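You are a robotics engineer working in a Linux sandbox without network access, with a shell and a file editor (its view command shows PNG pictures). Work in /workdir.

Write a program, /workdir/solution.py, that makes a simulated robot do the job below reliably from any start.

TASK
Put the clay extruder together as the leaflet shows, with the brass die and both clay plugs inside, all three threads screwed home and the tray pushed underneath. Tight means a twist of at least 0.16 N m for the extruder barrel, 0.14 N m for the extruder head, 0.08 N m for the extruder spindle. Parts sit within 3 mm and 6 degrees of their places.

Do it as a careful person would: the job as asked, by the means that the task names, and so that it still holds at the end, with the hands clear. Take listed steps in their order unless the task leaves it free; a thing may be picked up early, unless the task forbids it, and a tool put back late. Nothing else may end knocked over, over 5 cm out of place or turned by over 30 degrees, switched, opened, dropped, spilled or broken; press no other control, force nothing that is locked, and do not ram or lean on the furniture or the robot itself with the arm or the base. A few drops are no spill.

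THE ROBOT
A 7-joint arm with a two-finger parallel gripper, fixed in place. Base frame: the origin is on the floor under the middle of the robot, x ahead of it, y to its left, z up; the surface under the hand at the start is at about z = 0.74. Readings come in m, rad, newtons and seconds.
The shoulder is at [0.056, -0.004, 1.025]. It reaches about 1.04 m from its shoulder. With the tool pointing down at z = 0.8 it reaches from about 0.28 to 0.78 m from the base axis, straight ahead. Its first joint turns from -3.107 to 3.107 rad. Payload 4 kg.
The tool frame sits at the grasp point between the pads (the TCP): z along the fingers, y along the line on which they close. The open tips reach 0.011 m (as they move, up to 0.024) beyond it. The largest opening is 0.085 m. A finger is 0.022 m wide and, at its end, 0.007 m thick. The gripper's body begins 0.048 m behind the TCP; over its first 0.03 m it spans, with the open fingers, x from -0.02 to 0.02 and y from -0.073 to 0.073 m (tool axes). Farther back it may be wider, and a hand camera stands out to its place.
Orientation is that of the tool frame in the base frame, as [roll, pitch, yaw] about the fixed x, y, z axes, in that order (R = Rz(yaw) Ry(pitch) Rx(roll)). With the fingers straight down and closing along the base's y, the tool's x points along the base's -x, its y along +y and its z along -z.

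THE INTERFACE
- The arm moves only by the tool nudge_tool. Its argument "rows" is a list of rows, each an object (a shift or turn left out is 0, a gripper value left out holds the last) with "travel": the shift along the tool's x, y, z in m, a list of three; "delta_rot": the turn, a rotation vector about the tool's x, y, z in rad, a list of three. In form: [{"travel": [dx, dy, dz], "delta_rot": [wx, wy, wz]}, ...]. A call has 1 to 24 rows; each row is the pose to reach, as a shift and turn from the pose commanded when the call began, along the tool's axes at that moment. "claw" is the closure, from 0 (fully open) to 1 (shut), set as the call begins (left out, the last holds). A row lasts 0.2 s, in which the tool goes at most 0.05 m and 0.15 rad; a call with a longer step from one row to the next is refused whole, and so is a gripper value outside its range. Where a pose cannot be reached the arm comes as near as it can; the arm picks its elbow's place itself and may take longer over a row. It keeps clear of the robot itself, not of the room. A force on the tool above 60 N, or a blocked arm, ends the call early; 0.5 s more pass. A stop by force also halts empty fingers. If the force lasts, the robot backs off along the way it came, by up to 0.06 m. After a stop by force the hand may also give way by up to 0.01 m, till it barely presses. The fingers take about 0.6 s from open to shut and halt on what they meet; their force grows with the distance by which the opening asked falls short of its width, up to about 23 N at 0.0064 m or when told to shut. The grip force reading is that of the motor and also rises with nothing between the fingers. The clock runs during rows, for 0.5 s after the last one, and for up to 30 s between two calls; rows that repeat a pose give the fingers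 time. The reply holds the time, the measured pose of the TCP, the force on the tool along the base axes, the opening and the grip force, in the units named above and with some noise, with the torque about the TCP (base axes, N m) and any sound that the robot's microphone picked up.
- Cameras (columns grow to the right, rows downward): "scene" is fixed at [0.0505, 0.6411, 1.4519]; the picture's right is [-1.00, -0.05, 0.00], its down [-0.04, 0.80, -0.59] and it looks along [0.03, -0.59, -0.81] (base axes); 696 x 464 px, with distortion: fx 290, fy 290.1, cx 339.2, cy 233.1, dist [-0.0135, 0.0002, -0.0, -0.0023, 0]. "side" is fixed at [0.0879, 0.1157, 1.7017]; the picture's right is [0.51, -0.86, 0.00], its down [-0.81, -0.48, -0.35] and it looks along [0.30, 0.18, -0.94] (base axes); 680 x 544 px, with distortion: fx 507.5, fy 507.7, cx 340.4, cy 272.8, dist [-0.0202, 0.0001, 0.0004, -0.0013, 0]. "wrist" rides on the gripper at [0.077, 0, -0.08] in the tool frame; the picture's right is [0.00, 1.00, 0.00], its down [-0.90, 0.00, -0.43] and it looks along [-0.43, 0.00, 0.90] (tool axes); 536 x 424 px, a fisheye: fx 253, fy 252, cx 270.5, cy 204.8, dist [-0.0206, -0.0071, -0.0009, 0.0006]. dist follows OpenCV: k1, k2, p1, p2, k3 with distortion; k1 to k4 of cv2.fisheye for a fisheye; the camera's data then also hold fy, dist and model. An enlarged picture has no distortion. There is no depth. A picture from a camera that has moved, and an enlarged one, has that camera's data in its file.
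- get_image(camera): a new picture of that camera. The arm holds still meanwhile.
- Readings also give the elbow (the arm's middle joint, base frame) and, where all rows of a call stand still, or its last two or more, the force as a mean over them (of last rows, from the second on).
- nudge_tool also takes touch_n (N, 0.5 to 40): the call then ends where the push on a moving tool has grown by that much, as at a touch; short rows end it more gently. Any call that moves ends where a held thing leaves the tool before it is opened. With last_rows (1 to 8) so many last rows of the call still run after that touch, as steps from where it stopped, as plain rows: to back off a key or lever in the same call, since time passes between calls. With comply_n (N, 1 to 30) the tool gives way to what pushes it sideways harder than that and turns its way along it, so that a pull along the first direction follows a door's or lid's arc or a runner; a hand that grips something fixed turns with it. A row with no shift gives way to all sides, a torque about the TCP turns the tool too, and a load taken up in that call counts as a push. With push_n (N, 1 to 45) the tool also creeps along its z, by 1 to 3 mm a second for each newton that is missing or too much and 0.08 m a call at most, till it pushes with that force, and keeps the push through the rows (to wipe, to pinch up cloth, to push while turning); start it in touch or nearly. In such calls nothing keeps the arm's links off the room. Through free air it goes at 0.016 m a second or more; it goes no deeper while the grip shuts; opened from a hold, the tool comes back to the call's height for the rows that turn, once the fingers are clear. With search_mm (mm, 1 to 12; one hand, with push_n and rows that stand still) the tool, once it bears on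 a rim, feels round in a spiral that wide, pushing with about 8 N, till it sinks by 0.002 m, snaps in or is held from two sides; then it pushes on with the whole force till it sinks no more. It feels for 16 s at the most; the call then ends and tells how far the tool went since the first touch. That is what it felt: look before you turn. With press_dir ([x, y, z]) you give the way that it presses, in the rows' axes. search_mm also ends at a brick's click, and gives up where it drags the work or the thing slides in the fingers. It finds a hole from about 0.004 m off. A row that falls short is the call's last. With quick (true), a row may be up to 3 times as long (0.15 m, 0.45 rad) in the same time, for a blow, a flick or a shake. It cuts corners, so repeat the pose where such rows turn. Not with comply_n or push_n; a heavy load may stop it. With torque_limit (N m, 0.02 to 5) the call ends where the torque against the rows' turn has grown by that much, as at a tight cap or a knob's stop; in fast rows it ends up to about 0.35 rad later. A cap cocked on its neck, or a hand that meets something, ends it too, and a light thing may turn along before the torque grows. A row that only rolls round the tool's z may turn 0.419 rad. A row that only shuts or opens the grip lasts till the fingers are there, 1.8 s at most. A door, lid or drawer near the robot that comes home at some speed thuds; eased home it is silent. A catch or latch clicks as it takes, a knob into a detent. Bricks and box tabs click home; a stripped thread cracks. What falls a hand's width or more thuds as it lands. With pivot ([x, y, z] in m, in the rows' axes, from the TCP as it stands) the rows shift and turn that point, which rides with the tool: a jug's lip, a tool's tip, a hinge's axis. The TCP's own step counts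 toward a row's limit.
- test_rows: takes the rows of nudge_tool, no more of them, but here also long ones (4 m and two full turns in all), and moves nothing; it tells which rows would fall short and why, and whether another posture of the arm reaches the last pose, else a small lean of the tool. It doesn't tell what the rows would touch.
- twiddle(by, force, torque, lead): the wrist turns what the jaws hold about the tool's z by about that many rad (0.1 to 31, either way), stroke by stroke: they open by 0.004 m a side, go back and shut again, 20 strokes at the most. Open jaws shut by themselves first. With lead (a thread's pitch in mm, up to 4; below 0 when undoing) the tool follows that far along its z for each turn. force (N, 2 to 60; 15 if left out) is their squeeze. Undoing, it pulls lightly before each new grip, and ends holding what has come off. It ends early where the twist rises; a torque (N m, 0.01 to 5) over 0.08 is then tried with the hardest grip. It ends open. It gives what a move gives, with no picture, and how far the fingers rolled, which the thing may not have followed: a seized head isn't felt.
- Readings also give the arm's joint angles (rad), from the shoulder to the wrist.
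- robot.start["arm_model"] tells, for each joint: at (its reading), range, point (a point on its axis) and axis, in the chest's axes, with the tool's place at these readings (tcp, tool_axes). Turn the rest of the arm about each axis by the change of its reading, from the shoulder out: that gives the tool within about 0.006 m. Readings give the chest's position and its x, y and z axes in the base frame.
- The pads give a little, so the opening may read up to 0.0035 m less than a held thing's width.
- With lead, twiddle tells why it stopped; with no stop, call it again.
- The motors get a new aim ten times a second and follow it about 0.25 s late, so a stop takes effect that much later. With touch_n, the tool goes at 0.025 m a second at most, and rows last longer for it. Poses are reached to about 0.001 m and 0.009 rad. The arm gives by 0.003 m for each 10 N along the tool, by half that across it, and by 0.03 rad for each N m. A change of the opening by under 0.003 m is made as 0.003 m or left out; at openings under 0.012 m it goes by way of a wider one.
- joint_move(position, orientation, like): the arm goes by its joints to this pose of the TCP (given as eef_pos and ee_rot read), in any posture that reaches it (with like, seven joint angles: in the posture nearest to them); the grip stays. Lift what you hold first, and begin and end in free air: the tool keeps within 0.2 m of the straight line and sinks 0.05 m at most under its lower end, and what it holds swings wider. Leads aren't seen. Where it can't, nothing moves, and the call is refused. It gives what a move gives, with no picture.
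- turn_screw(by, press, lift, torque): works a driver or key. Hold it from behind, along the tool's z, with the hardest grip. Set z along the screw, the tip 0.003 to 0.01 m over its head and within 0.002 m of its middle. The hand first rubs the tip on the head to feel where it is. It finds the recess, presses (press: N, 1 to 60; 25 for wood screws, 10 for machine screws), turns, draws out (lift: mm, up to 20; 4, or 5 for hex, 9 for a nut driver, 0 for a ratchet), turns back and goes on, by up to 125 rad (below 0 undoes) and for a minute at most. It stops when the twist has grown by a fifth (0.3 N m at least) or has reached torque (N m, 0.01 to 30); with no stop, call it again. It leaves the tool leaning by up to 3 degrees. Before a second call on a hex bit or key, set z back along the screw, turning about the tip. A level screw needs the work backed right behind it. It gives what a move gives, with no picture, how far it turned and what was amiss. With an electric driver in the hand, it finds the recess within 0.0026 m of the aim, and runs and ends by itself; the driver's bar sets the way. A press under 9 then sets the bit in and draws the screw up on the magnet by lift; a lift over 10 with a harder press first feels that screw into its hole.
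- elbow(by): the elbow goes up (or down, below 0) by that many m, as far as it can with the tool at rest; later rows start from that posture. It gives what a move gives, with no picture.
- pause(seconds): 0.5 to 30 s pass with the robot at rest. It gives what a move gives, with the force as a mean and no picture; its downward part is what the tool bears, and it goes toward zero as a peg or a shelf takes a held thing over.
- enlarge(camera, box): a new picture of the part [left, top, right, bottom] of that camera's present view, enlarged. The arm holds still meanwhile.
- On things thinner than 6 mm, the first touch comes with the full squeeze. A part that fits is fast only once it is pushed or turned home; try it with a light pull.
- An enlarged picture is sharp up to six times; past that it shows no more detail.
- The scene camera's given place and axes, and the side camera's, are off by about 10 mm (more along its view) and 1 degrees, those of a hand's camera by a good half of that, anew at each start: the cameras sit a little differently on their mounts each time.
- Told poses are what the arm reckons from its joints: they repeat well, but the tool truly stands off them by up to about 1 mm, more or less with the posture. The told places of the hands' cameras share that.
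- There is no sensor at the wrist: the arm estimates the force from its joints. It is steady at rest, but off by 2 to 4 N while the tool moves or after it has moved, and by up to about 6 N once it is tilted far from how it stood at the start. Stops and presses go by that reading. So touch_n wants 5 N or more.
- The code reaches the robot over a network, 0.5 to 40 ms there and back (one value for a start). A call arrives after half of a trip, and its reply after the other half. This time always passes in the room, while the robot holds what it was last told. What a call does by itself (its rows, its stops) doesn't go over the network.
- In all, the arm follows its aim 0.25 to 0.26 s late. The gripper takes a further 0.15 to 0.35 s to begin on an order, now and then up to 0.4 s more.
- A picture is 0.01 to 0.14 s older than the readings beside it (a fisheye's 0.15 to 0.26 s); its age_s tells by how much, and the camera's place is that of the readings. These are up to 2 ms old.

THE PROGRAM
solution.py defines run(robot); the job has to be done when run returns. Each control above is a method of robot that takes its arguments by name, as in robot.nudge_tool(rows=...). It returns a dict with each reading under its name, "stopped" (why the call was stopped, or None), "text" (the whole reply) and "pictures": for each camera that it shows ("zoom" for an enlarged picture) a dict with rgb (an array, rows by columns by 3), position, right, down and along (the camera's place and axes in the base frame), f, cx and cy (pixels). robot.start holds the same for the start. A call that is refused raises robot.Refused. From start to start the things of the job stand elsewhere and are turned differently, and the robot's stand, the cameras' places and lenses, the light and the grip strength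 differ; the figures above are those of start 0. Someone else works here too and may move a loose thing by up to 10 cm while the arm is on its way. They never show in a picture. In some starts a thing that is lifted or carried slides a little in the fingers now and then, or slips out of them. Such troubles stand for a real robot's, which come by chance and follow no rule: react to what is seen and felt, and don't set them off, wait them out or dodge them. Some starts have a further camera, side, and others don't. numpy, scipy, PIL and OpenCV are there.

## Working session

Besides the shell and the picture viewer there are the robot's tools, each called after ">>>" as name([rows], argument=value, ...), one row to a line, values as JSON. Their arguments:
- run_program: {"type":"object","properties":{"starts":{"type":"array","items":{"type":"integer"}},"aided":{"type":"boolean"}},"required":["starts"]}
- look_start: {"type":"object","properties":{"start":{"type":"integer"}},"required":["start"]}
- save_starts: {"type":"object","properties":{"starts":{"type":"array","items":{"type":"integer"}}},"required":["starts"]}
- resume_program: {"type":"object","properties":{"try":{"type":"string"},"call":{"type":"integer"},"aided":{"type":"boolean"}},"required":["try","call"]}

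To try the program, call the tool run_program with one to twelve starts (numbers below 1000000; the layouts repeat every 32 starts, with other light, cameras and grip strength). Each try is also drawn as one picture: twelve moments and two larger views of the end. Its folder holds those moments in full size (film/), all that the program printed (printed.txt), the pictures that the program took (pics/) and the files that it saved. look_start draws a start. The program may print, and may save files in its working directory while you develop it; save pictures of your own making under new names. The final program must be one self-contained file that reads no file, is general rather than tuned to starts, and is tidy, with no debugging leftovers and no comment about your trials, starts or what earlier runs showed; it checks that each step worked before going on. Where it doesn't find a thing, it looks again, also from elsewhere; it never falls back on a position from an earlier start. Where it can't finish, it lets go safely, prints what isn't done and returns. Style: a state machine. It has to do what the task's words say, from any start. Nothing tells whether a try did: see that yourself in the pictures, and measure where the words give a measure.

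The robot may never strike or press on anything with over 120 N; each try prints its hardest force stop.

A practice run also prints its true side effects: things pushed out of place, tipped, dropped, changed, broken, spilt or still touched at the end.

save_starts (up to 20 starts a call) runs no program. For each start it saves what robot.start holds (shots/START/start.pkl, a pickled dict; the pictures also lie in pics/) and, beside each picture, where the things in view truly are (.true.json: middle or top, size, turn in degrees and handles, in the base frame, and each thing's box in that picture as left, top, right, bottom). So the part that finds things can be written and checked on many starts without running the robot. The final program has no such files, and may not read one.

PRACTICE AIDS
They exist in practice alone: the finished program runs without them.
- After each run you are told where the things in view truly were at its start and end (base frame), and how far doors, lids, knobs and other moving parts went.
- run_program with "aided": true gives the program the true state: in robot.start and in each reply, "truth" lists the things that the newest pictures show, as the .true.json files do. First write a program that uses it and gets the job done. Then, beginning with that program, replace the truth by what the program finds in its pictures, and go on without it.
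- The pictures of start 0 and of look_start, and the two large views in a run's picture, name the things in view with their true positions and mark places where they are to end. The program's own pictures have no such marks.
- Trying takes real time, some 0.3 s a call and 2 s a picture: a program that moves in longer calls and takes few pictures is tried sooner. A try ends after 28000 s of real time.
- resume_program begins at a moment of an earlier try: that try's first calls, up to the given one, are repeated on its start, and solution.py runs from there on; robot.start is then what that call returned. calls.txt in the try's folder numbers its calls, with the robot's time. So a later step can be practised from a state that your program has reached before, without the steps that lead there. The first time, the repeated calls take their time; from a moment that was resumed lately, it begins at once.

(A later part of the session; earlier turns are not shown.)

```bash
cd /workdir && ls && wc -l src/*.py && cat build.sh && cat ev.sh && cat src/70_job.py
```

```text
__pycache__
build.sh
ck.py
cols.py
data.py
dev
ed.py
ev.sh
lay.py
lay2.py
lg.sh
lib.py
m1.py
m2.py
m3.py
m4.py
m5.py
m6.py
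measure.py
mont.py
pics
runs
sh.py
shots
solution.py
src
start0
t1.py
t2.py
t3.py
t4.py
t5.py
t6.py
t7.py
tr.py
v
  113 src/10_head.py
  125 src/20_arm.py
  140 src/25_shapes.py
  127 src/30_cam.py
   86 src/35_fit.py
  183 src/40_scene.py
   73 src/45_look.py
  160 src/47_chart.py
  188 src/50_plan.py
  161 src/55_survey.py
  133 src/60_work.py
  370 src/70_job.py
 1859 total
#!/bin/bash
# build.sh [experiment [checkpoint.pkl]]: without argument the final program
cd /workdir
if [ -z "$1" ]; then cat src/*.py | grep -v '^ *log(' > solution.py
else cat src/*.py | sed 's/^def run(robot):/def real_run(robot):/' > solution.py; cat dev/proxy.py dev/aid.py dev/$1.py >> solution.py
  if [ -n "$2" ]; then python3 -c "import sys,base64,zlib;print('CK=',base64.b64encode(zlib.compress(open('$2','rb').read())))" >> solution.py; else echo 'CK=None' >> solution.py; fi
fi
cat src/*.py > lib.py; echo 'log = lambda *a: None' >> lib.py
python3 -m py_compile solution.py
#!/bin/bash
# ev.sh run [from-regex] [lines]: events only
f=$(ls -d runs/$1*)/log.txt
sed -n "/${2:-.}/,\$p" $f | grep -v '^CKPT' | awk '/^#/{n=$1; if($0~/twidd/){sub(/ \[.* q \[/," q [");sub(/mean force: \[[^]]*\]/,"");print} else if($0~/heard/){print n,"heard",$NF}; next} /^==/{print $0,n;next} {print}' | grep -v '^eef_pos\|^ee_rot\|^ft_force\|^mean force\|^moment\|^width\|^gripper_f\|^joint\|^elbow\|^chest\|^stopped in' | sed 's/np.float64//g; s/array//g; s/  */ /g; s/\([0-9]\.[0-9][0-9][0-9]\)[0-9]*/\1/g' | cut -c1-190 | head -${3:-70}


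# ---------------------------------------------------------------- the job

@dataclass(frozen=True)
class Step:
    """A part and the heights (mm over the table) of its foot as it goes in."""
    name: str
    entry: float            # where it meets the stack
    engaged: float          # below which it may be let go
    rest: float             # where it stops by itself
    seat: float             # where it belongs
    torque: float = 0       # N m that screw it home, with a margin
    purchase: float = 0     # mm over its foot that the fingertips reach down to for that

    kind = property(lambda self: KINDS[self.name])
    drops_in = property(lambda self: self.entry - self.rest > 20)


STEPS = [Step("die", 64, 61.5, 59.8, 59.8),
         Step("barrel", 74, 65, 58.5, 54, 0.26, 62),
         Step("plug", 142, 138, 74, 74),
         Step("plug", 142, 138, 97, 97),
         Step("piston", 142, 138, 120, 120),
         Step("head", 142, 138.5, 136.5, 132, 0.23, 0),
         Step("spindle", 158, 156.3, 156, 144, 0.14, 48),
         Step("tray", 16, 10, 10, 10)]
PITCH = 1.5                 # mm
TRAY_OUT = -103             # mm along the tunnel, of the tray's middle: before the mouth,
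TRAY_BORNE = -50            # far enough in to lie on the stand's plate,
TRAY_HOME = -23             # and against the back wall


class State(Enum):
    SURVEY = "survey"
    FETCH = "fetch"
    REARRANGE = "rearrange"
    DRAW_STAND = "draw_stand"
    INSERT = "insert"
    REGRIP = "regrip"
    SCREW = "screw"
    CHECK = "check"
    SLIDE_TRAY = "slide_tray"
    PUSH_TRAY = "push_tray"
    CHECK_TRAY = "check_tray"
    RECOVER = "recover"
    FINISH = "finish"
    DONE = "done"


class Assembly:
    """The state machine. Each state is a method that returns the next state."""
    MOST_SETBACKS = 10      # in one step
    MOST_STATES = 60        # in one step
    STROKES = 6.9           # rad that a part is turned before the hand is centred anew
    STROKE_START = 1.2      # the last joint's angle that leaves room for full strokes

    def __init__(self, robot):
        self.robot = robot
        self.hand = Handler(robot)
        self.arm, self.scene, self.planner = self.hand.arm, self.hand.scene, self.hand.planner
        self.steps = list(STEPS)
        self.surveys = self.setbacks = self.states = 0
        self.offered = False        # whether the step's part may be on the stand already
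        self.foot = 0.0             # its height there, in mm
        self.tight = False          # whether it has been screwed till the twist rose
        self.seen = None            # the stand's pose as it appears from the hand's present place
        self.tray = None

    step = property(lambda self: self.steps[0])

    def run(self):
        state = State.SURVEY
        while state is not State.DONE:
            log('==', state.name, self.steps[0].name if self.steps else '')
            try:
                following = getattr(self, state.value)()
            except (Setback, self.robot.Refused) as trouble:
                print(f"{state.value}: {trouble}")
                log('SETBACK', trouble)
                self.setbacks += 1
                following = State.DONE if state is State.FINISH else State.RECOVER
            self.states += 1
            spent = self.setbacks > self.MOST_SETBACKS or self.states > self.MOST_STATES
            state = State.FINISH if spent and following is not State.DONE else following
        print("Not done: " + ", ".join(step.name for step in self.steps) if self.steps
              else "The extruder is assembled.")

    def next_step(self):
        step = self.steps.pop(0)
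        if self.steps:
            self.scene.stack.append((step.kind, step.seat))
        self.setbacks = self.states = 0
        self.offered = self.tight = False
        return State.FETCH if self.steps else State.FINISH

    def goals(self):
        """The poses at which the step's part may be let go."""
        if self.step.kind.shape is TRAY:
            return [self.scene.on_stand(self.step.rest, TRAY_BORNE)]
        return all_round(self.scene.on_stand(self.step.entry - 3))

    def survey(self):
        wanted = [step.name for step in self.steps]
        for _ in range(2):
            self.hand.survey(wanted, self.surveys)
            self.surveys += 1
            if all(len(self.scene.all(name)) >= wanted.count(name) for name in wanted):
                break
        return State.FETCH

    def fetch(self):
        things = self.scene.all(self.step.name)
        if not things:
            raise Setback(f"the {self.step.name} is not to be seen")
        if self.steps[1:] and self.planner.stand_shift() is not None:
            return State.DRAW_STAND
        for thing in things:
            pick = self.planner.direct_pick(thing, self.goals())
            if pick:
                self.hand.take(thing, *pick)
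                self.offered = True
                return State.SLIDE_TRAY if thing.shape is TRAY else State.INSERT
        return State.REARRANGE

    def rearrange(self):
        for thing in self.scene.all(self.step.name):
            pick = self.planner.roundabout_pick(thing)
            if pick:
                self.hand.take(thing, *pick)
                self.hand.set_down()
                return State.SURVEY
        raise Setback(f"the hand cannot get at the {self.step.name}")

    def draw_stand(self):
        self.hand.slide_stand(self.planner.stand_shift())
        return State.FETCH

    def hover(self, lift, top):
        """Brings the held part near its goal and sights the top of the stack from there."""
        hand, arm, step = self.hand, self.arm, self.step
        for _ in range(3):
            grip = hand.grip
            ease, tool = self.planner.best_tool(self.scene.room(hand.held), self.goals(), grip,
                                                self.STROKE_START if step.torque else 0.0)
            if not ease:
                raise Setback(f"the {step.name} cannot be brought to its place as it is held")
            hand.travel(tool.shifted(lift))
            hand.measure_hold()
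            if angle_between(hand.grip.hold.z, grip.hold.z) < 4 * DEG:
                break
        point, size = top.pose.outer(0.8 * top.shape.height * UP), 0.19 if top.shape is STAND else 0.09
        self.seen = hand.sight(hand.camera.close_up(point, size), top)
        if self.seen is None:
            over = arm.aim
            hand.travel(over.shifted(0.06 * unit((hand.base - point) * [1, 1, 0])))
            self.seen = hand.sight(hand.camera.close_up(point, size), top)
            if self.seen is None:
                raise Setback("the stand is not where it was")
            hand.travel(over)
            hand.measure_hold()

    def insert(self):
        hand, arm, step = self.hand, self.arm, self.step
        self.hover(0.033 * UP, self.scene.top())
        room, part = self.scene.room(hand.held), hand.held_pose()
        upright = Pose(self.seen.p, swing(part.z, UP) @ part.R)

        def tool_at(foot):
            return upright.shifted(foot * MM * UP) @ hand.grip.hold.inverse()

        def foot():
            return self.seen.inner(hand.held_pose().p)[2] / MM

        lowest = step.entry - 10 if step.drops_in else step.rest - 3
        while lowest < step.engaged - 1 and min(room.gap(tool_at(lowest), width) for width in
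                                                (hand.grip.width, hand.grip.opening)) < 1 * MM:
            lowest += 1
        arm.settle(tool_at(step.entry + 4))
        hand.creep(tool_at(lowest))
        log('insert', step.name, 'foot', foot(), 'lowest', lowest, arm.force)
        if foot() > step.engaged:
            arm.follow([arm.aim] * 3, push_n=8, search_mm=4, press_dir=(arm.aim.R.T @ -UP).tolist())
            log('searched', 'foot', foot(), arm.stopped)
        self.foot = foot()
        if not hand.is_holding():
            raise Setback(f"the {step.name} slipped out of the fingers")
        if self.foot > step.engaged + 1.3:
            arm.move(tool_at(step.entry + 30), step=0.01)
            raise Setback(f"the {step.name} did not go in")
        self.scene.loose.remove(hand.held)
        if step.torque and angle_between(arm.pose.z, -UP) < 3 * DEG:
            return State.SCREW
        hand.let_go()
        return State.CHECK

    def screwing_pose(self, side):
        """The upright hand round the step's part, with its camera toward the side."""
        height = (self.foot + self.step.purchase) * MM + fingertip(self.hand.grip.width)
        return Pose.of(self.seen.p + height * UP, -UP, side)

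    def regrip(self):
        hand, arm, step = self.hand, self.arm, self.step
        part = Thing(step.kind, self.scene.on_stand(self.foot))
        hand.hold(None, grips(step.kind)[0])
        self.seen = self.scene.stand
        side = heading(bearing(self.seen.p - hand.base) + self.STROKE_START)
        arm.set_opening(hand.grip.opening)
        with self.scene.including(part):
            hand.travel(backed(self.screwing_pose(side), 0.045))
        self.seen = hand.sight(hand.camera.close_up(part.centre, 1.3 * part.shape.size), part)
        if self.seen is None:
            raise Setback(f"the {step.name} is not where it was")
        if hand.creep(self.screwing_pose(side), 5 * MM):
            raise Setback(f"the fingers met something on their way to the {step.name}")
        arm.settle(self.screwing_pose(side))
        if self.tight:
            arm.call("twiddle", by=-2.2, lead=-PITCH, torque=2 * step.torque)
        if self.tight or self.foot > step.rest + 1.5:
            arm.set_opening(0)
            hand.creep(arm.aim.shifted(-7 * MM * UP))
        return State.SCREW

    def screw(self):
        hand, arm, step = self.hand, self.arm, self.step
        hand.hold(None)
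        side, self.foot = arm.pose.x, min(self.foot, step.rest)
        for _ in range(int((step.rest - step.seat) / PITCH * 2 * np.pi / self.STROKES) + 4):
            arm.call("twiddle", by=self.STROKES, lead=PITCH, torque=step.torque)
            if arm.stopped:
                break
            self.foot = max(step.seat, self.foot - PITCH * self.STROKES / (2 * np.pi))
            arm.settle(self.screwing_pose(side))
            arm.elbow_up()
        self.tight = "twist" in (arm.stopped or "")
        hand.let_go()
        arm.elbow_up()
        if not self.tight:
            raise Setback(f"the {step.name} did not come tight")
        return State.CHECK

    def check(self):
        """Measures how high the step's part sits on the stack."""
        hand, step, scene = self.hand, self.step, self.scene
        part = Thing(step.kind, scene.on_stand(step.rest))
        self.arm.set_opening(Arm.OPENING)
        if step.drops_in:
            point, size = scene.on_stand(step.entry - 15).p, 0.07
            looks = product((0, 60, -60), ((0, 8), (12, 4), (24, 16)), (0.18,))
        else:
            point, size = part.centre - 0.015 * UP, 0.17 if step.seat < 100 else 0.13
            looks = product((0, 60, -60), ((0, 38), (45, 5)), (0.24, 0.3))
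        with scene.including(part):
            hand.take_viewpoint(point, looks)
        view = hand.camera.close_up(point, size)
        seen = hand.sight(view, scene.top(), part)
        if seen is None:
            raise Setback("the stand is not where it was")
        scene.stand = levelled(seen)
        spins = range(0, step.kind.period, 5) or [0]
        guesses = [seen.shifted(foot * MM * UP) @ spun(angle * DEG)
                   for foot in np.arange(step.seat, step.rest + 9, 2) for angle in spins]
        fit = fit_shape(part.shape, view, guesses, grid(1.6 * MM), spread([0.8, 0.8, 3], [1, 1, 4]),
                        [(thing.shape, thing.pose.at_height(thing.pose.p[2] + seen.p[2] - TABLE_Z))
                         for thing in scene.fixed()])
        self.foot = seen.inner(fit.pose.p)[2] / MM
        log('check', step.name, round(fit.support, 2), round(fit.merit), 'foot', round(self.foot, 2), 'seat', step.seat, 'tilt', round(angle_between(fit.pose.z, UP) / DEG, 1), np.round(seen.inner(fit.pose.p)[:2] * 1000, 1))
        if fit.support < (0.5 if step.drops_in else 0.33) or self.foot < step.seat - 3:
            self.offered = False
            return State.SURVEY
        if step.torque:
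            return self.next_step() if self.tight and self.foot < step.seat + 1.8 else State.REGRIP
        if self.foot > step.seat + 2.8:
            raise Setback(f"the {step.name} sits too high")
        return self.next_step()

    def slide_tray(self):
        hand, arm, step = self.hand, self.arm, self.step
        self.hover((TRAY_OUT - TRAY_BORNE) * MM * self.scene.stand.y + 0.028 * UP, self.scene.fixed()[0])

        def tool_at(depth, height):
            return self.seen @ Pose(np.array([0, depth, height]) * MM) @ hand.grip.hold.inverse()

        if (hand.creep(tool_at(TRAY_OUT, step.entry), 5 * MM)
                or hand.creep(tool_at(TRAY_BORNE, step.entry), 4 * MM)):
            arm.move(tool_at(TRAY_OUT, step.entry + 2), step=0.01)
            raise Setback("the tray met something on its way into the tunnel")
        hand.creep(tool_at(TRAY_BORNE, step.rest))
        self.scene.loose.remove(hand.held)
        hand.let_go()
        return State.CHECK_TRAY

    def check_tray(self):
        hand, scene = self.hand, self.scene
        point = scene.on_stand(30, -60).p
        hand.take_viewpoint(point, product((0, 60, -60), ((25, 5), (20, 10), (10, 0), (35, 10)), (0.3, 0.36)))
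        view = hand.camera.close_up(point, 0.19)
        stack = [(thing.shape, thing.pose) for thing in scene.fixed()]
        stand = fit_shape(STAND, view, [scene.stand], grid(8 * MM), spread([4, 4, 0.5], [0.3, 0.3, 2]), stack[1:])
        guesses = [stand.pose @ Pose(np.array([0, depth, self.step.seat]) * MM)
                   for depth in range(TRAY_HOME, TRAY_BORNE - 16, -4)]
        fit = fit_shape(TRAY, view, guesses, grid(4 * MM), spread([3, 3, 0.5], [0.5, 0.5, 3]), stack)
        across, depth, _ = stand.pose.inner(fit.pose.p) / MM
        log('tray', round(stand.support, 2), (stand.pose.p - scene.stand.p) * 1000, round(fit.support, 2), 'at', across, depth, 'yaw', wrap(bearing(fit.pose.x) - bearing(stand.pose.x)) / DEG)
        if min(stand.support, fit.support) < 0.4:
            return State.SURVEY
        scene.stand, self.tray = levelled(stand.pose), Thing(self.step.kind, fit.pose)
        return self.next_step() if depth > TRAY_HOME - 1.5 else State.PUSH_TRAY

    def push_tray(self):
        """Pushes the tray home with the tips of the shut fingers."""
        hand, arm, stand = self.hand, self.arm, self.scene.stand
        end = self.scene.on_stand(self.step.seat + 7, TRAY_HOME + TRAY.low[1] / MM).p
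        way = (stand.p + TRAY_HOME * MM * stand.y - self.tray.pose.p) @ stand.y + 0.018
        corners = np.array(list(product((-11 * MM, 11 * MM), (-7 * MM, 7 * MM), [fingertip(0)])))
        room, rated = self.scene.room(), []
        for lean, spin in product((8, 16, 24, 34, 44), range(0, 360, 45)):
            R = turn(stand.x * lean * DEG) @ Pose.of(end, -UP, stand.x).R @ turn(UP * spin * DEG)
            tips = corners @ R.T
            front = tips[tips @ stand.y > (tips @ stand.y).max() - 1 * MM].mean(0)
            tool = Pose(end - front, R).shifted(UP * (front[2] - tips[:, 2].min()))
            start = tool.shifted(-way * stand.y)
            stations = [tool.shifted(3 * MM * stand.y), start, start.shifted(0.04 * UP)]
            rated.append((self.planner.ease(room, [(pose, 0.0) for pose in stations]), stations))
        ease, (goal, start, above) = max(rated, key=lambda entry: entry[0])
        if not ease:
            raise Setback("the hand cannot get behind the tray")
        arm.set_opening(0)
        with self.scene.including(self.tray):
            hand.travel(above)
        if hand.creep(start, 5 * MM):
            raise Setback("the fingers met something behind the tray")
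        hand.creep(goal)
        log('pushed', (arm.pose.p - goal.p) @ stand.y * 1000, arm.force)
        arm.move(arm.pose.shifted(-0.012 * stand.y), step=0.01)
        arm.move(arm.aim.shifted(0.04 * UP - 0.01 * stand.y))
        return State.CHECK_TRAY

    def recover(self):
        hand, arm = self.hand, self.arm
        arm.call("pause", seconds=1.5)
        if hand.held and hand.is_holding():
            if self.offered and self.setbacks % 3:
                hand.confirm_stand()
                return State.SLIDE_TRAY if hand.held.shape is TRAY else State.INSERT
            hand.set_down()
        else:
            hand.hold(None)
            if arm.pose.p[2] < TABLE_Z + 0.25:
                arm.set_opening(max(arm.width + 6 * MM, 0.012))
                hand.draw_back()
        arm.elbow_up()
        if not self.offered:
            return State.SURVEY
        hand.confirm_stand()
        return State.CHECK_TRAY if self.step.kind.shape is TRAY else State.CHECK

    def finish(self):
        """Leaves the hand empty and high above the table."""
        hand = self.hand
        if hand.held and hand.is_holding():
            hand.set_down()
        hand.hold(None)
        azimuth = bearing(self.arm.pose.p - hand.base)
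        hand.travel(Pose.of(hand.base + 0.42 * heading(azimuth) + (TABLE_Z + 0.33) * UP, -UP, heading(azimuth)))
        return State.DONE


def run(robot):
    Assembly(robot).run()
```

```bash
cd /workdir && cat src/60_work.py src/55_survey.py
```

```text
# ---------------------------------------------------------------- handling

class Handler(Worker):
    """Picks things up, keeps track of how they lie in the hand, and sets them down."""
    TOUCH = 7.0

    def creep(self, goal, step=2 * MM):
        """Moves slowly toward the goal. Tells whether something was touched on the way."""
        stopped = self.arm.move(goal, step=step, touch_n=self.TOUCH)
        if self.held and not self.is_holding():
            raise Setback(f"the {self.held.name} slipped out of the fingers")
        return bool(stopped)

    def is_holding(self):
        spare = 6 * MM if self.held.shape is SPINDLE else 2.5 * MM
        return max(self.grip.width - 4 * MM, 0.6 * MM) < self.arm.width < self.grip.width + spare

    def take(self, thing, grip, tool):
        arm = self.arm
        thing.pose = max(thing.alike(), key=lambda pose: np.trace(pose.R.T @ (tool @ grip.hold).R)
                         ) if thing.shape is not SPINDLE else thing.pose
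        arm.set_opening(grip.opening)
        self.travel(backed(tool, self.planner.BACK))
        view = self.camera.close_up(thing.centre, 1.2 * thing.shape.size + 0.02)
        fit = fit_shape(thing.shape, view, [thing.pose], grid(8 * MM), spread([4, 4, 1], [3, 3, 4]),
                        self.scene.near(thing.centre, thing))
        log('take', thing.name, 'lean', round(grip.lean / DEG), round(fit.support, 2), (fit.pose.outer(thing.shape.middle) - thing.centre) * 1000, 'tilt', round(thing.tilt / DEG, 1), round(angle_between(fit.pose.z, UP) / DEG, 1))
        if fit.support < 0.33:
            raise Setback(f"the {thing.name} is no longer where it was")
        tool = fit.pose @ thing.pose.inverse() @ tool
        thing.pose = fit.pose
        arm.move(backed(tool, 0.04))
        if self.creep(tool, 5 * MM) and np.linalg.norm(arm.pose.p - tool.p) > 2.5 * MM:
            raise Setback(f"the fingers met something on their way to the {thing.name}")
        arm.set_opening(0)
        hold = arm.pose.inverse() @ thing.pose
        self.hold(thing, Grip(hold.shifted([0, grip.hold.p[1] - hold.p[1], 0]), grip.width))
        if not self.is_holding():
            self.hold(None)
            raise Setback(f"the fingers did not close on the {thing.name} as they should")
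        if arm.move(arm.pose.shifted(self.planner.LIFT * UP), step=0.012):
            raise Setback(f"lifting the {thing.name} was stopped: {arm.stopped}")
        self.measure_hold()

    def measure_hold(self):
        """Sees how the held thing lies; it may have slid or turned between the pads."""
        shape, tool, guess = self.held.shape, self.arm.pose, self.held_pose()
        if not self.is_holding():
            raise Setback(f"the {self.held.name} slipped out of the fingers")
        view = self.camera.close_up(guess.outer(shape.middle), 1.2 * shape.size + 0.01)
        view.load = []
        spins = [guess @ spun(angle * DEG) for angle in (range(-30, 30, 5) if shape is SPINDLE else [0])]
        fit = fit_shape(shape, view, spins, grid(2 * MM, tool.x, tool.z), spread([2, 1, 1], [1.5, 2, 1.5], tool.R))
        pads = tool.p + (fingertip(self.grip.width) - 8 * MM) * tool.z
        turned = [nudged(fit.pose, np.r_[np.zeros(3), tool.y * angle * DEG], pads) for angle in range(-28, 29, 4)]
        slid = fit_shape(shape, view, turned, grid(9 * MM, tool.x, tool.z), spread([4, 1, 4], [1.5, 5, 1.5], tool.R), tries=6)
        log('hold', self.held.name, round(fit.support, 2), round(fit.merit), round(slid.support, 2), round(slid.merit), *(np.round(np.r_[tool.R.T @ (f.pose.outer(shape.middle) - guess.outer(shape.middle)) * 1000, tool.R.T @ np.cross(guess.z, f.pose.z) / DEG], 1) for f in (fit, slid)))
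        if slid.merit > fit.merit + 8:
            fit = slid
        if fit.support < 0.25:
            raise Setback(f"the {self.held.name} cannot be made out in the hand")
        self.hold(self.held, Grip(tool.inverse() @ fit.pose, self.grip.width))
        self.held.pose = fit.pose

    def let_go(self):
        """Opens the hand and draws it back."""
        if self.held:
            self.held.pose = self.held_pose()
            self.hold(None)
        self.arm.set_opening(max(self.grip.opening, self.arm.width + 6 * MM))
        self.draw_back()

    def draw_back(self):
        kinematics = self.arm.kinematics
        inward = -heading(bearing(self.arm.pose.p - self.base))
        self.arm.move(backed(self.arm.pose, 0.025), step=0.015)
        for pull in (0, 0.02):
            goal = backed(self.arm.aim, 0.035).shifted(pull * inward)
            if kinematics.slack(kinematics.solve(goal)) > 0:
                self.arm.move(goal)
                return

    def set_down(self):
        """Lays the held thing in a free place."""
        tool = self.planner.berth(self.held, self.grip, self.held.kind.set_downs)
        if tool is None:
            raise Setback(f"there is no place to set the {self.held.name} down")
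        self.travel(tool.shifted(0.025 * UP))
        self.creep(tool.shifted(-2 * MM * UP), 3 * MM)
        self.let_go()

    def sight(self, view, top, *beside):
        """The stand's pose as it appears from here, going by one part of the stack; None if that is not seen."""
        hiders = [(thing.shape, thing.pose) for thing in [*self.scene.fixed(), *beside] if thing.kind is not top.kind]
        spins = range(0, top.kind.period, 5) or [0]
        fit = fit_shape(top.shape, view, [top.pose @ spun(angle * DEG) for angle in spins], grid(5 * MM),
                        spread([3, 3, 0.7], [0.3, 0.3, 2]), hiders)
        crown = top.shape.height * UP
        shift = fit.pose.outer(crown) - top.pose.outer(crown)
        log('sight', top.name, round(fit.support, 2), round(fit.merit), np.round(shift * 1000, 1))
        if fit.support < 0.33 or np.linalg.norm(shift) > 8 * MM:
            return None
        return (levelled(fit.pose) if top.shape is STAND else self.scene.stand).at_height(TABLE_Z).shifted(
            shift * [0, 0, 1] if top.shape is STAND else shift)

    def slide_stand(self, shift):
        """Draws the stand over the table by its neck, or by the barrel once that is on."""
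        arm, scene, planner = self.arm, self.scene, self.planner
        height, inset, leans = (95, 12, (45, 60, 75)) if len(scene.stack) > 1 else (62, 3, (0, 12, 24, 36))
        room, rated = scene.room(), []
        for lean, spin in product(either_way(*leans), range(0, 360, 15)):
            grip = pinch_grip(height * MM * UP, 44 * MM, inset * MM, lean * DEG, spin * DEG, lean / 12 * MM)
            tool = scene.stand @ grip.hold.inverse()
            reach = planner.ease(room, [(tool, grip.opening), (backed(tool, 0.05), grip.opening)])
            slack = arm.kinematics.slack(arm.kinematics.solve(tool.shifted(shift)))
            rated.append((reach * (slack > 0.1), tool, grip))
        ease, tool, grip = max(rated, key=lambda entry: entry[0])
        if not ease:
            raise Setback("the hand cannot get at the stand")
        self.hold(None, grip)
        arm.set_opening(grip.opening)
        self.travel(backed(tool, 0.05))
        if self.creep(tool, 5 * MM):
            raise Setback("the fingers met something on their way to the stand")
        arm.set_opening(0)
        if abs(arm.width - grip.width) < 3 * MM:
            start = arm.pose
            arm.move(start.shifted(shift), step=4 * MM)
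            scene.stand = scene.stand.shifted((arm.pose.p - start.p) * [1, 1, 0])
        self.let_go()
        self.confirm_stand()


# ---------------------------------------------------------------- moving and looking

class Worker:
    """Moves the hand clear of what is known, and looks at things."""
    CLOSE_LOOKS = list(product((0, 45, -45, 90, -90), ((0, 25), (25, 0), (45, 15)), (0.3, 0.37)))

    def __init__(self, robot):
        self.arm = Arm(robot)
        self.camera = Camera(self.arm)
        self.scene = Scene()
        self.planner = Planner(self.arm.kinematics, self.scene)
        self.base = self.arm.kinematics.base
        self.held = None
        self.grip = None

    def hold(self, thing, grip=None):
        """Notes what the hand holds, and how; None for nothing."""
        self.held, self.grip = thing, grip or self.grip
        self.camera.load = [(thing.shape, self.grip.hold)] if thing else []

    def held_pose(self):
        return self.arm.pose @ self.grip.hold

    def travel(self, goal):
        room = self.scene.room(self.held)

        def clearance(tool):
            gap = room.gap(tool, self.arm.width)
            if self.held:
                gap = min(gap, room.load_gap(self.held.shape, tool @ self.grip.hold))
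            return gap

        route = self.planner.route(self.arm.pose, self.arm.joints, goal, clearance, bool(self.held))
        stopped = self.arm.sweep(route, step=0.025 if self.held else 0.04)
        if stopped:
            raise Setback(f"the arm was stopped on its way: {stopped}")
        self.arm.elbow_up()

    def viewpoint(self, point, distance, side, lean, slant):
        """The tool pose that shows the point from a distance; angles in degrees.

        Side turns the camera from the far side of the hand, lean tips the hand outward and
        slant is the angle between the tool's z and the line of sight.
        """
        outward = bearing(point - self.base)
        R = turn(lean * DEG * heading(outward - np.pi / 2)) @ Pose.of(point, -UP, heading(outward + side * DEG)).R
        ahead = self.camera.mount.p + distance * np.array([-np.sin(slant * DEG), 0, np.cos(slant * DEG)])
        return Pose(point - R @ ahead, R)

    def take_viewpoint(self, point, choices, hiders=()):
        """Goes to the first handy one of the (side, (lean, slant), distance) choices."""
        room = self.scene.room(self.held)

        def merit(tool):
            eye = tool.outer(self.camera.mount.p)
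            probes = point + np.vstack([np.eye(3)[:2], -np.eye(3)[:2]]) * 0.02 + 0.015 * UP
            hidden = sum(shape.hides(pose.inner(probes), pose.inner(eye)).mean() for shape, pose in hiders)
            return min(self.planner.ease(room, [(tool, self.arm.width)]), 1.4) / (1 + 2 * hidden)

        tool = max((self.viewpoint(point, distance, side, *angles) for side, angles, distance in choices), key=merit)
        if not merit(tool):
            raise Setback("there is no place to look from")
        self.travel(tool)

    def chart(self, azimuth, distance=0.57, angles=(12, 12)):
        point = self.base + distance * heading(azimuth) + TABLE_Z * UP
        self.take_viewpoint(point, [(0, angles, 0.48), (0, (angles[0] + 8, angles[1] + 8), 0.46)])
        return Chart(self.camera.wide())

    def find_stand(self):
        """Looks round for the stand, and measures it and the camera's mount."""
        first = bearing((self.scene.stand or self.arm.pose).p - self.base)
        for swivel in (0, 35, -35, 70, -70):
            found = patches(self.chart(first + swivel * DEG).masks["teal"], 6 * MM, 0.008)
            log('teal', [(len(p), p.mean(0)) for p in found])
            for patch in found:
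                spot = np.r_[cv2.minAreaRect(np.float32(patch[:, :2]))[0], TABLE_Z + 0.03]
                if np.linalg.norm((spot - self.base)[:2]) > 0.85:
                    continue
                self.scene.stand, views = levelled(Pose(spot)), []
                for side, near in ((100, 0.21), (35, 0.26), (-35, 0.21), (-100, 0.26)):
                    self.take_viewpoint(spot, product([side], [(0, 22), (10, 22), (20, 22), (30, 22)],
                                                      [near, near + 0.07]))
                    views.append(self.camera.close_up(spot, 0.21))
                self.scene.stand = calibrate(self.camera, views, spot, self.scene.stack)
                return
        raise Setback("the stand is not to be seen")

    def confirm_stand(self):
        """Makes sure that the stand is where it was last seen, or finds it anew."""
        if self.scene.stand:
            stand = self.scene.fixed()[0]
            self.take_viewpoint(stand.centre, self.CLOSE_LOOKS)
            fit = fit_shape(STAND, self.camera.close_up(stand.centre, 0.21), [stand.pose], grid(8 * MM),
                            spread([4, 4, 1], [0.3, 0.3, 3]), self.scene.near(stand.centre)[1:])
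            log('confirm stand', round(fit.support, 2), (fit.pose.p - stand.pose.p) * 1000)
            if fit.support > 0.5 and np.linalg.norm(fit.pose.p - stand.pose.p) < 6 * MM:
                self.scene.stand = levelled(fit.pose)
                return
        self.find_stand()

    def identify(self, sighting, variant):
        """Looks closely at a patch of colour. Returns the thing that it is, or None."""
        scene, eye = self.scene, sighting.chart.eye
        point = sighting.spot + unit(eye - sighting.spot) * (0.03 if sighting.colour == "grey" else 0.01)
        beside = scene.near(point)
        self.take_viewpoint(point, self.CLOSE_LOOKS[6 * (variant % 3):], beside)
        view = self.camera.close_up(point, 0.16)
        kinds = [kind for kind in KINDS.values() if sighting.colour in kind.colours]
        fits = [(find_pose(scene, kind, view, eye, sighting.spot, beside), kind) for kind in kinds]
        fit, kind = max(fits, key=lambda entry: entry[0].merit)
        log('identify', sighting.colour, sighting.spot[:2], [(k.name, round(f.support, 2), round(f.merit)) for f, k in fits], 'T', round(angle_between(fit.pose.z, UP) / DEG), fit.pose.outer(kind.shape.middle))
        return Thing(kind, fit.pose) if fit.support > 0.38 and fit.merit > 8 else None

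    def survey(self, wanted, variant):
        """Charts the table and finds the loose things; wanted holds the names of those still needed."""
        scene = self.scene
        self.arm.set_opening(Arm.OPENING)
        self.confirm_stand()
        offset = scene.stand.p - self.base
        azimuth = bearing(offset) + (0, 9, -9)[variant % 3] * DEG
        charts = [self.chart(azimuth - 30 * DEG), self.chart(azimuth),
                  self.chart(azimuth, np.linalg.norm(offset[:2]) + 0.1, (32, 14)), self.chart(azimuth + 30 * DEG)]
        scene.table = find_table(charts)
        scene.boards = find_boards(charts, scene.table)
        clutter = [find_leaflet(charts[2], scene.table), find_cloth(charts, scene.table)]
        scene.clutter = np.vstack(clutter)
        scene.loose = scene.all("holder")
        known = [points for points in clutter if len(points)] + [scene.stand.outer(NECK.edges[:, :3])]
        for chart, points in product(charts, known + [thing.points for thing in scene.fixed()[1:]]):
            chart.claim(points)
        area = cv2.dilate(Chart.area(scene.table), disc(9 * MM)) > 0
        area &= np.linalg.norm((Chart.GRID - self.base)[..., :2], axis=2) < 0.92
        log('survey', 'boards', [(b.p, round(bearing(b.x) / DEG)) for b in scene.boards], 'clutter', [len(c) for c in clutter])

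        for colour in ("blue", "red", "yellow", "green", "grey"):
            for _ in range(12):
                missing = [name for name in wanted if len(scene.all(name)) < wanted.count(name)]
                if colour == "grey" and not any(colour in KINDS[name].colours for name in missing):
                    break
                sighting = next_sighting(charts, colour, area)
                if sighting is None:
                    break
                thing = self.identify(sighting, variant)
                sighting.chart.claim(sighting.spot + grid(0.02), [colour])
                if thing:
                    self.enter(thing)
                    for chart in charts:
                        chart.claim(thing.points, [colour, "grey"])

    def enter(self, thing):
        """Notes a thing, unless it is one that is known; an upright spindle stands in its holder."""
        if any(other.kind is thing.kind and np.linalg.norm(other.centre - thing.centre) < 0.02
               for other in self.scene.loose):
            return
        self.scene.loose.append(thing)
        if thing.shape is SPINDLE and thing.tilt < 10 * DEG:
            self.scene.loose = [other for other in self.scene.loose if other.shape is not HOLDER]
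            self.scene.loose.append(Thing(KINDS["holder"], thing.pose))
```

```bash
cd /workdir && cat src/10_head.py src/20_arm.py src/25_shapes.py
```

```text
"""Assembles the clay extruder: die, barrel, two plugs, piston, head, spindle, tray."""
from contextlib import contextmanager
from dataclasses import dataclass, field, replace
from enum import Enum
from itertools import product

import cv2
import numpy as np
from scipy import ndimage
from scipy.optimize import least_squares
from scipy.spatial.transform import Rotation

MM = 1e-3
DEG = np.pi / 180
UP = np.array([0.0, 0.0, 1.0])
TABLE_Z = 0.74


class Setback(Exception):
    """A step did not work; the state machine decides what to do about it."""


# ---------------------------------------------------------------- geometry

def unit(v):
    v = np.asarray(v, float)
    return v / (np.linalg.norm(v, axis=-1, keepdims=True) + 1e-12)


def heading(angle):
    return np.array([np.cos(angle), np.sin(angle), 0.0])


def bearing(v):
    return np.arctan2(v[1], v[0])


def wrap(angle):
    return (angle + np.pi) % (2 * np.pi) - np.pi


def angle_between(a, b):
    return np.arccos(np.clip(unit(a) @ unit(b), -1, 1))


def turn(rotvec):
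    return cv2.Rodrigues(np.asarray(rotvec, float))[0]


def rotvec(matrix):
    return Rotation.from_matrix(matrix).as_rotvec()


def swing(a, b):
    """The shortest rotation that takes direction a to direction b."""
    return turn(unit(np.cross(a, b)) * angle_between(a, b))


@dataclass(frozen=True, eq=False)
class Pose:
    p: np.ndarray
    R: np.ndarray = field(default_factory=lambda: np.eye(3))

    @staticmethod
    def of(p, z, x):
        """The pose at p with the given z axis and its x axis nearest to x."""
        z = unit(z)
        x = unit(x - z * (x @ z))
        return Pose(np.asarray(p, float), np.column_stack([x, np.cross(z, x), z]))

    x = property(lambda self: self.R[:, 0])
    y = property(lambda self: self.R[:, 1])
    z = property(lambda self: self.R[:, 2])

    def __matmul__(self, other):
        return Pose(self.p + self.R @ other.p, self.R @ other.R)

    def inverse(self):
        return Pose(-self.R.T @ self.p, self.R.T)

    def outer(self, points):
        return np.asarray(points) @ self.R.T + self.p

    def inner(self, points):
        return (np.asarray(points) - self.p) @ self.R

    def shifted(self, shift):
        return Pose(self.p + shift, self.R)

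    def at_height(self, z):
        return Pose(np.array([self.p[0], self.p[1], z]), self.R)

    def toward(self, other, share):
        return Pose(self.p + share * (other.p - self.p),
                    self.R @ turn(share * rotvec(self.R.T @ other.R)))


def spun(angle):
    return Pose(np.zeros(3), turn(UP * angle))


def levelled(pose):
    """The pose, set level on the table."""
    return Pose(pose.p).at_height(TABLE_Z) @ spun(bearing(pose.x))


def pitched(angle):
    """A turn about the tool's y; a positive one lifts the camera's side."""
    return Pose(np.zeros(3), turn([0, angle, 0]))


def backed(tool, distance):
    return tool.shifted(-distance * tool.z)


# ---------------------------------------------------------------- the arm

class Kinematics:
    """Reach and joint limits of the arm with its elbow up."""

    def __init__(self, start):
        model = start["arm_model"]
        chest = Pose(np.array(start["chest position"]), np.array(start["chest axes"]).T)
        axes = np.array(model["tool_axes"]) @ chest.R.T
        self.low, self.high = np.array(model["range"]).T
        self.points = chest.outer(model["point"])
        self.axes = unit(np.array(model["axis"]) @ chest.R.T)
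        self.tool = Pose.of(chest.outer(model["tcp"]), axes[2], axes[0])
        self.tool, self.points, self.axes = self.chain(-np.array(model["at"]))
        self.base = self.points[0] * [1, 1, 0]
        self.signs = np.sign(self.axes.sum(1))

    def chain(self, joints):
        """The tool's pose, and a point and the axis of each joint."""
        link, points, axes = Pose(np.zeros(3)), [], []
        for point, axis, angle in zip(self.points, self.axes, joints):
            points.append(link.outer(point))
            axes.append(link.R @ axis)
            R = turn(axis * angle)
            link = link @ Pose(point - R @ point, R)
        return link @ self.tool, np.array(points), np.array(axes)

    def solve(self, pose):
        """Joint angles for the pose, or None where it is out of reach."""
        shoulder, elbow, wrist = self.points[[1, 3, 5], 2]
        upper, fore = elbow - shoulder, wrist - elbow
        centre = pose.p - (self.tool.p[2] - wrist) * pose.z - self.base - shoulder * UP
        swivel, out = bearing(centre), np.hypot(*centre[:2])
        cosine = (out ** 2 + centre[2] ** 2 - upper ** 2 - fore ** 2) / (2 * upper * fore)
        if abs(cosine) > 1:
            return None
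        bend = np.arccos(cosine)
        lift = np.arctan2(out, centre[2]) - np.arctan2(fore * np.sin(bend), upper + fore * cosine)
        rest = (turn(UP * swivel) @ turn([0, lift + bend, 0])).T @ pose.R @ self.tool.R.T
        return self.signs * [swivel, lift, 0, bend, bearing(rest[:, 2]),
                             np.arccos(np.clip(rest[2, 2], -1, 1)), np.arctan2(rest[2, 1], -rest[2, 0])]

    def slack(self, joints):
        """How far the joints are from their ends and from a straight elbow or wrist."""
        if joints is None:
            return -1.0
        return min((joints - self.low).min(), (self.high - joints).min(),
                   joints[3] - 0.1, joints[5] - 0.15)


class Arm:
    """Moves the tool and keeps the latest readings."""
    OPENING = 0.0853

    def __init__(self, robot):
        self.robot = robot
        self.kinematics = Kinematics(robot.start)
        self.read(robot.start)
        self.aim = self.pose

    def read(self, reply):
        self.pose = Pose(np.array(reply["eef_pos"]),
                         Rotation.from_euler("xyz", reply["ee_rot"]).as_matrix())
        self.joints = np.array(reply["joint angles"])
        self.force = np.array(reply["ft_force"])
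        self.width = reply["width"]
        self.squeeze = reply["gripper_force"]
        self.stopped = reply["stopped"]
        self.text = reply["text"]

    def call(self, control, **arguments):
        self.read(getattr(self.robot, control)(**arguments))
        self.aim = self.pose

    def follow(self, poses, **options):
        """Runs through the poses, one a row. Returns why it was stopped, or None."""
        for first in range(0, len(poses), 24):
            batch = poses[first:first + 24]
            steps = [self.aim.inverse() @ pose for pose in batch]
            rows = [{"travel": s.p.tolist(), "delta_rot": rotvec(s.R).tolist()} for s in steps]
            self.call("nudge_tool", rows=rows, **options)
            if self.stopped:
                break
            self.aim = batch[-1]
        return self.stopped

    @staticmethod
    def line(start, goal, step=0.035, twist=0.12):
        rows = int(max(np.linalg.norm(goal.p - start.p) / step,
                       np.linalg.norm(rotvec(start.R.T @ goal.R)) / twist)) + 1
        return [start.toward(goal, (k + 1) / rows) for k in range(rows)]

    def move(self, goal, step=0.035, **options):
        return self.follow(self.line(self.aim, goal, step) + [goal], **options)

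    def settle(self, goal):
        """Moves to the goal and works the joints' dead band out of the pose."""
        self.move(goal, step=0.015)
        for _ in range(3):
            miss = goal.p - self.pose.p
            if self.stopped or np.linalg.norm(miss * [1, 1, 0.5]) < 0.5 * MM:
                break
            self.follow([self.aim.shifted(0.8 * miss)] * 2)

    def sweep(self, waypoints, step=0.04, twist=0.13):
        """Runs through the waypoints at an even speed."""
        waypoints = [self.aim, *waypoints]
        cost = [max(np.linalg.norm(b.p - a.p) / step, np.linalg.norm(rotvec(a.R.T @ b.R)) / twist)
                for a, b in zip(waypoints, waypoints[1:])]
        marks = np.r_[0, np.cumsum(np.array(cost) + 1e-6)]
        poses = []
        for mark in np.linspace(0, marks[-1], int(marks[-1]) + 2)[1:-1]:
            k = np.searchsorted(marks, mark) - 1
            poses.append(waypoints[k].toward(waypoints[k + 1], (mark - marks[k]) / cost[k]))
        return self.follow(poses + [waypoints[-1]] * 2)

    def elbow_up(self):
        if abs(self.joints[2]) > 0.4:
            self.call("elbow", by=0.3)

    def set_opening(self, width):
        claw = float(np.clip(1 - width / self.OPENING, 0, 1))
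        self.follow([self.aim] * 2, claw=claw)


# ---------------------------------------------------------------- shapes (sizes in mm)

class Region:
    """The inside of a polygon, less a thin skin."""

    def __init__(self, polygon):
        self.cell = max(0.1 * MM, np.ptp(polygon) / 1600)
        self.corner = polygon.min(0) - 10 * self.cell
        cells = np.round((polygon - self.corner) / self.cell).astype(np.int32)
        mask = cv2.fillPoly(np.zeros(cells.max(0)[::-1] + 10, np.uint8), [cells], 1)
        self.mask = cv2.erode(mask, np.ones((5, 5), np.uint8)) > 0

    def holds(self, u, v):
        column = np.clip((u - self.corner[0]) / self.cell + 0.5, 0, self.mask.shape[1] - 1)
        row = np.clip((v - self.corner[1]) / self.cell + 0.5, 0, self.mask.shape[0] - 1)
        return self.mask[row.astype(int), column.astype(int)]


def strokes(corners, spacing=1.5 * MM):
    """Points and directions along a line through the corners."""
    corners = np.asarray(corners, float)
    legs = np.diff(corners, axis=0)
    marks = np.r_[0, np.cumsum(np.linalg.norm(legs, axis=1))]
    count = max(2, round(marks[-1] / spacing))
    at = (np.arange(count) + 0.5) / count * marks[-1]
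    leg = np.searchsorted(marks, at) - 1
    return np.hstack([corners[leg] + unit(legs)[leg] * (at - marks[leg])[:, None], unit(legs)[leg]])


class Lathe:
    """A solid of revolution from its (radius, height) profile."""

    def __init__(self, profile):
        self.profile = np.array(profile, float) * MM
        self.region = Region(np.vstack([self.profile, self.profile[::-1] * [-1, 1]])
                             if self.profile[0, 0] == 0 else self.profile)
        rings = []
        for radius, z in profile:
            count = int(np.clip(8 * np.ceil(radius / 2), 0, 96))
            c, s = (f(np.arange(count) * 2 * np.pi / max(count, 1)) for f in (np.cos, np.sin))
            rings.append(np.column_stack([radius * MM * c, radius * MM * s, 0 * c + z * MM,
                                          -s, c, 0 * c]))
        self.edges = np.vstack(rings)

    def holds(self, points):
        return self.region.holds(np.hypot(points[..., 0], points[..., 1]), points[..., 2])

    def outline(self, eye):
        lines = [self.edges]
        for (r0, z0), (r1, z1) in zip(self.profile, self.profile[1:]):
            if z1 - z0 > 3.5 * MM and np.hypot(*eye[:2]) > 1.2 * r0 and abs(r1 - r0) < 1 * MM:
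                for side in (-1, 1):
                    out = heading(bearing(eye) + side * np.arccos(r0 / np.hypot(*eye[:2])))
                    lines.append(strokes([r0 * out + z0 * UP, r1 * out + z1 * UP], 1 * MM))
        return np.vstack(lines)


class Prism:
    """An upright solid on a polygon, with a bevel round its top, less the prism cut out of it."""

    def __init__(self, polygon, low, high, bevel=0.0, cut=None):
        polygon = np.array(polygon, float) * MM
        top = polygon - bevel * MM * np.sign(polygon - polygon.mean(0))
        self.low, self.shoulder, self.high = low * MM, (high - bevel) * MM, high * MM
        self.region, self.cut = Region(polygon), cut
        loops = [(polygon, self.low), (polygon, self.shoulder)] + [(top, self.high)] * bool(bevel)
        lines = [strokes([[*corner, z] for corner in [*loop, loop[0]]], 2 * MM) for loop, z in loops]
        if len(polygon) == 4:
            lines += [strokes([[*c, self.low], [*c, self.shoulder]], 2 * MM) for c in polygon]
        self.edges = np.vstack(lines + ([cut.edges] if cut else []))

    def holds(self, points):
        x, y, z = np.moveaxis(points, -1, 0)
        inside = (z > self.low + 0.2 * MM) & (z < self.shoulder - 0.2 * MM) & self.region.holds(x, y)
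        return inside & ~self.cut.holds(points) if self.cut else inside

    def outline(self, eye):
        return self.edges


def rectangle(x0, x1, y0, y1):
    return [(x0, y0), (x1, y0), (x1, y1), (x0, y1)]


def rounded(half_x, half_y, radius):
    return [(sx * (half_x - radius) + radius * np.cos(a), sy * (half_y - radius) + radius * np.sin(a))
            for k, (sx, sy) in enumerate([(1, 1), (-1, 1), (-1, -1), (1, -1)])
            for a in (k + np.linspace(0, 1, 5)) * np.pi / 2]


def lobed(radius, depth):
    return [(radius + depth * np.cos(6 * a)) * heading(a)[:2] for a in np.arange(96) * np.pi / 48]


class Shape:
    """A thing made of solids; its foot is at z = 0."""
    STRIDE = np.r_[0.5:3:0.5, 3:12:1.0, 12:130:2.5] * MM

    def __init__(self, *solids):
        self.solids = solids
        self.points = np.vstack([solid.edges[:, :3] for solid in solids])
        self.middle = (self.points.min(0) + self.points.max(0)) / 2
        self.size = 2 * np.linalg.norm(self.points - self.middle, axis=1).max()
        self.height = self.points[:, 2].max()
        self.low, self.high = self.points.min(0), self.points.max(0)
        steps = [np.linspace(a + 0.4 * MM, b - 0.4 * MM, int((b - a) / (4.5 * MM)) + 2)
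                 for a, b in zip(self.low, self.high)]
        cells = np.stack(np.meshgrid(*steps, indexing="ij"), -1)
        solid = np.any([part.holds(cells) for part in solids], 0)
        self.skin = np.vstack([self.points[::2], cells[solid & ~ndimage.binary_erosion(solid)]])

    def outline(self, eye):
        return np.vstack([solid.outline(eye) for solid in self.solids])

    def hides(self, points, eye):
        stride = self.STRIDE[self.STRIDE < self.size]
        rays = points[:, None] + unit(eye - points)[:, None] * stride[:, None]
        return np.any([solid.holds(rays).any(1) for solid in self.solids], 0)


PLATE_TOP = 10 * MM
BOARD_TOP = 12 * MM
NECK = Lathe([(22, 52), (22, 63), (21, 64), (16, 64), (15, 63), (15, 52)])
STAND = Shape(Prism(rectangle(-75, 75, -65, 65), 0, 10, 1),
              Prism(rectangle(-41, 41, -34, 40), 10, 52, 0.6, Prism(rectangle(-31, 31, -34, 32), 10, 42)), NECK)
DIE = Shape(Lathe([(3, 0), (14.5, 0), (14.5, 4.2), (20.5, 4.2), (20.5, 13), (19.5, 14), (3, 14)]))
BARREL = Shape(Lathe([(24, 0), (27.2, 0.4), (27.2, 23.7), (22, 24), (22, 76), (22, 87), (21.1, 88),
                      (19.4, 88), (18.3, 86.8), (18.3, 20), (22.6, 20), (22.6, 1.4)]))
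PLUG = Shape(Lathe([(0, 0), (15.5, 0), (17, 1.6), (17, 21.4), (15.5, 23), (0, 23)]))
PISTON = Shape(Lathe([(0, 0), (16.5, 0), (17.55, 1.1), (17.55, 4), (17.55, 6), (17.55, 9.1),
                      (16.7, 10), (8, 10), (8, 23), (7, 24), (0, 24)]))
HEAD = Shape(Lathe([(22.6, 0), (27.4, 0), (27.4, 16), (12.4, 16), (12.4, 26), (7.3, 26),
                    (6.2, 25), (6.2, 10), (22.6, 10)]))
SPINDLE = Shape(Lathe([(0, 0), (5, 0), (6, 1), (6, 55), (0, 55)]),
                Prism(lobed(21.1, 1.75), 55, 65), Prism(lobed(19.4, 1.75), 65, 67))
TRAY = Shape(Prism(rounded(28, 55, 5.5), 0, 20, cut=Prism(rounded(25.4, 52.4, 3), 2, 20)))
HOLDER = Shape(Lathe([(0, 0), (29, 0), (29, 30), (0, 30)]))
BOARD = Shape(Prism(rectangle(-135, 135, -160, 160), 0, 12))
```

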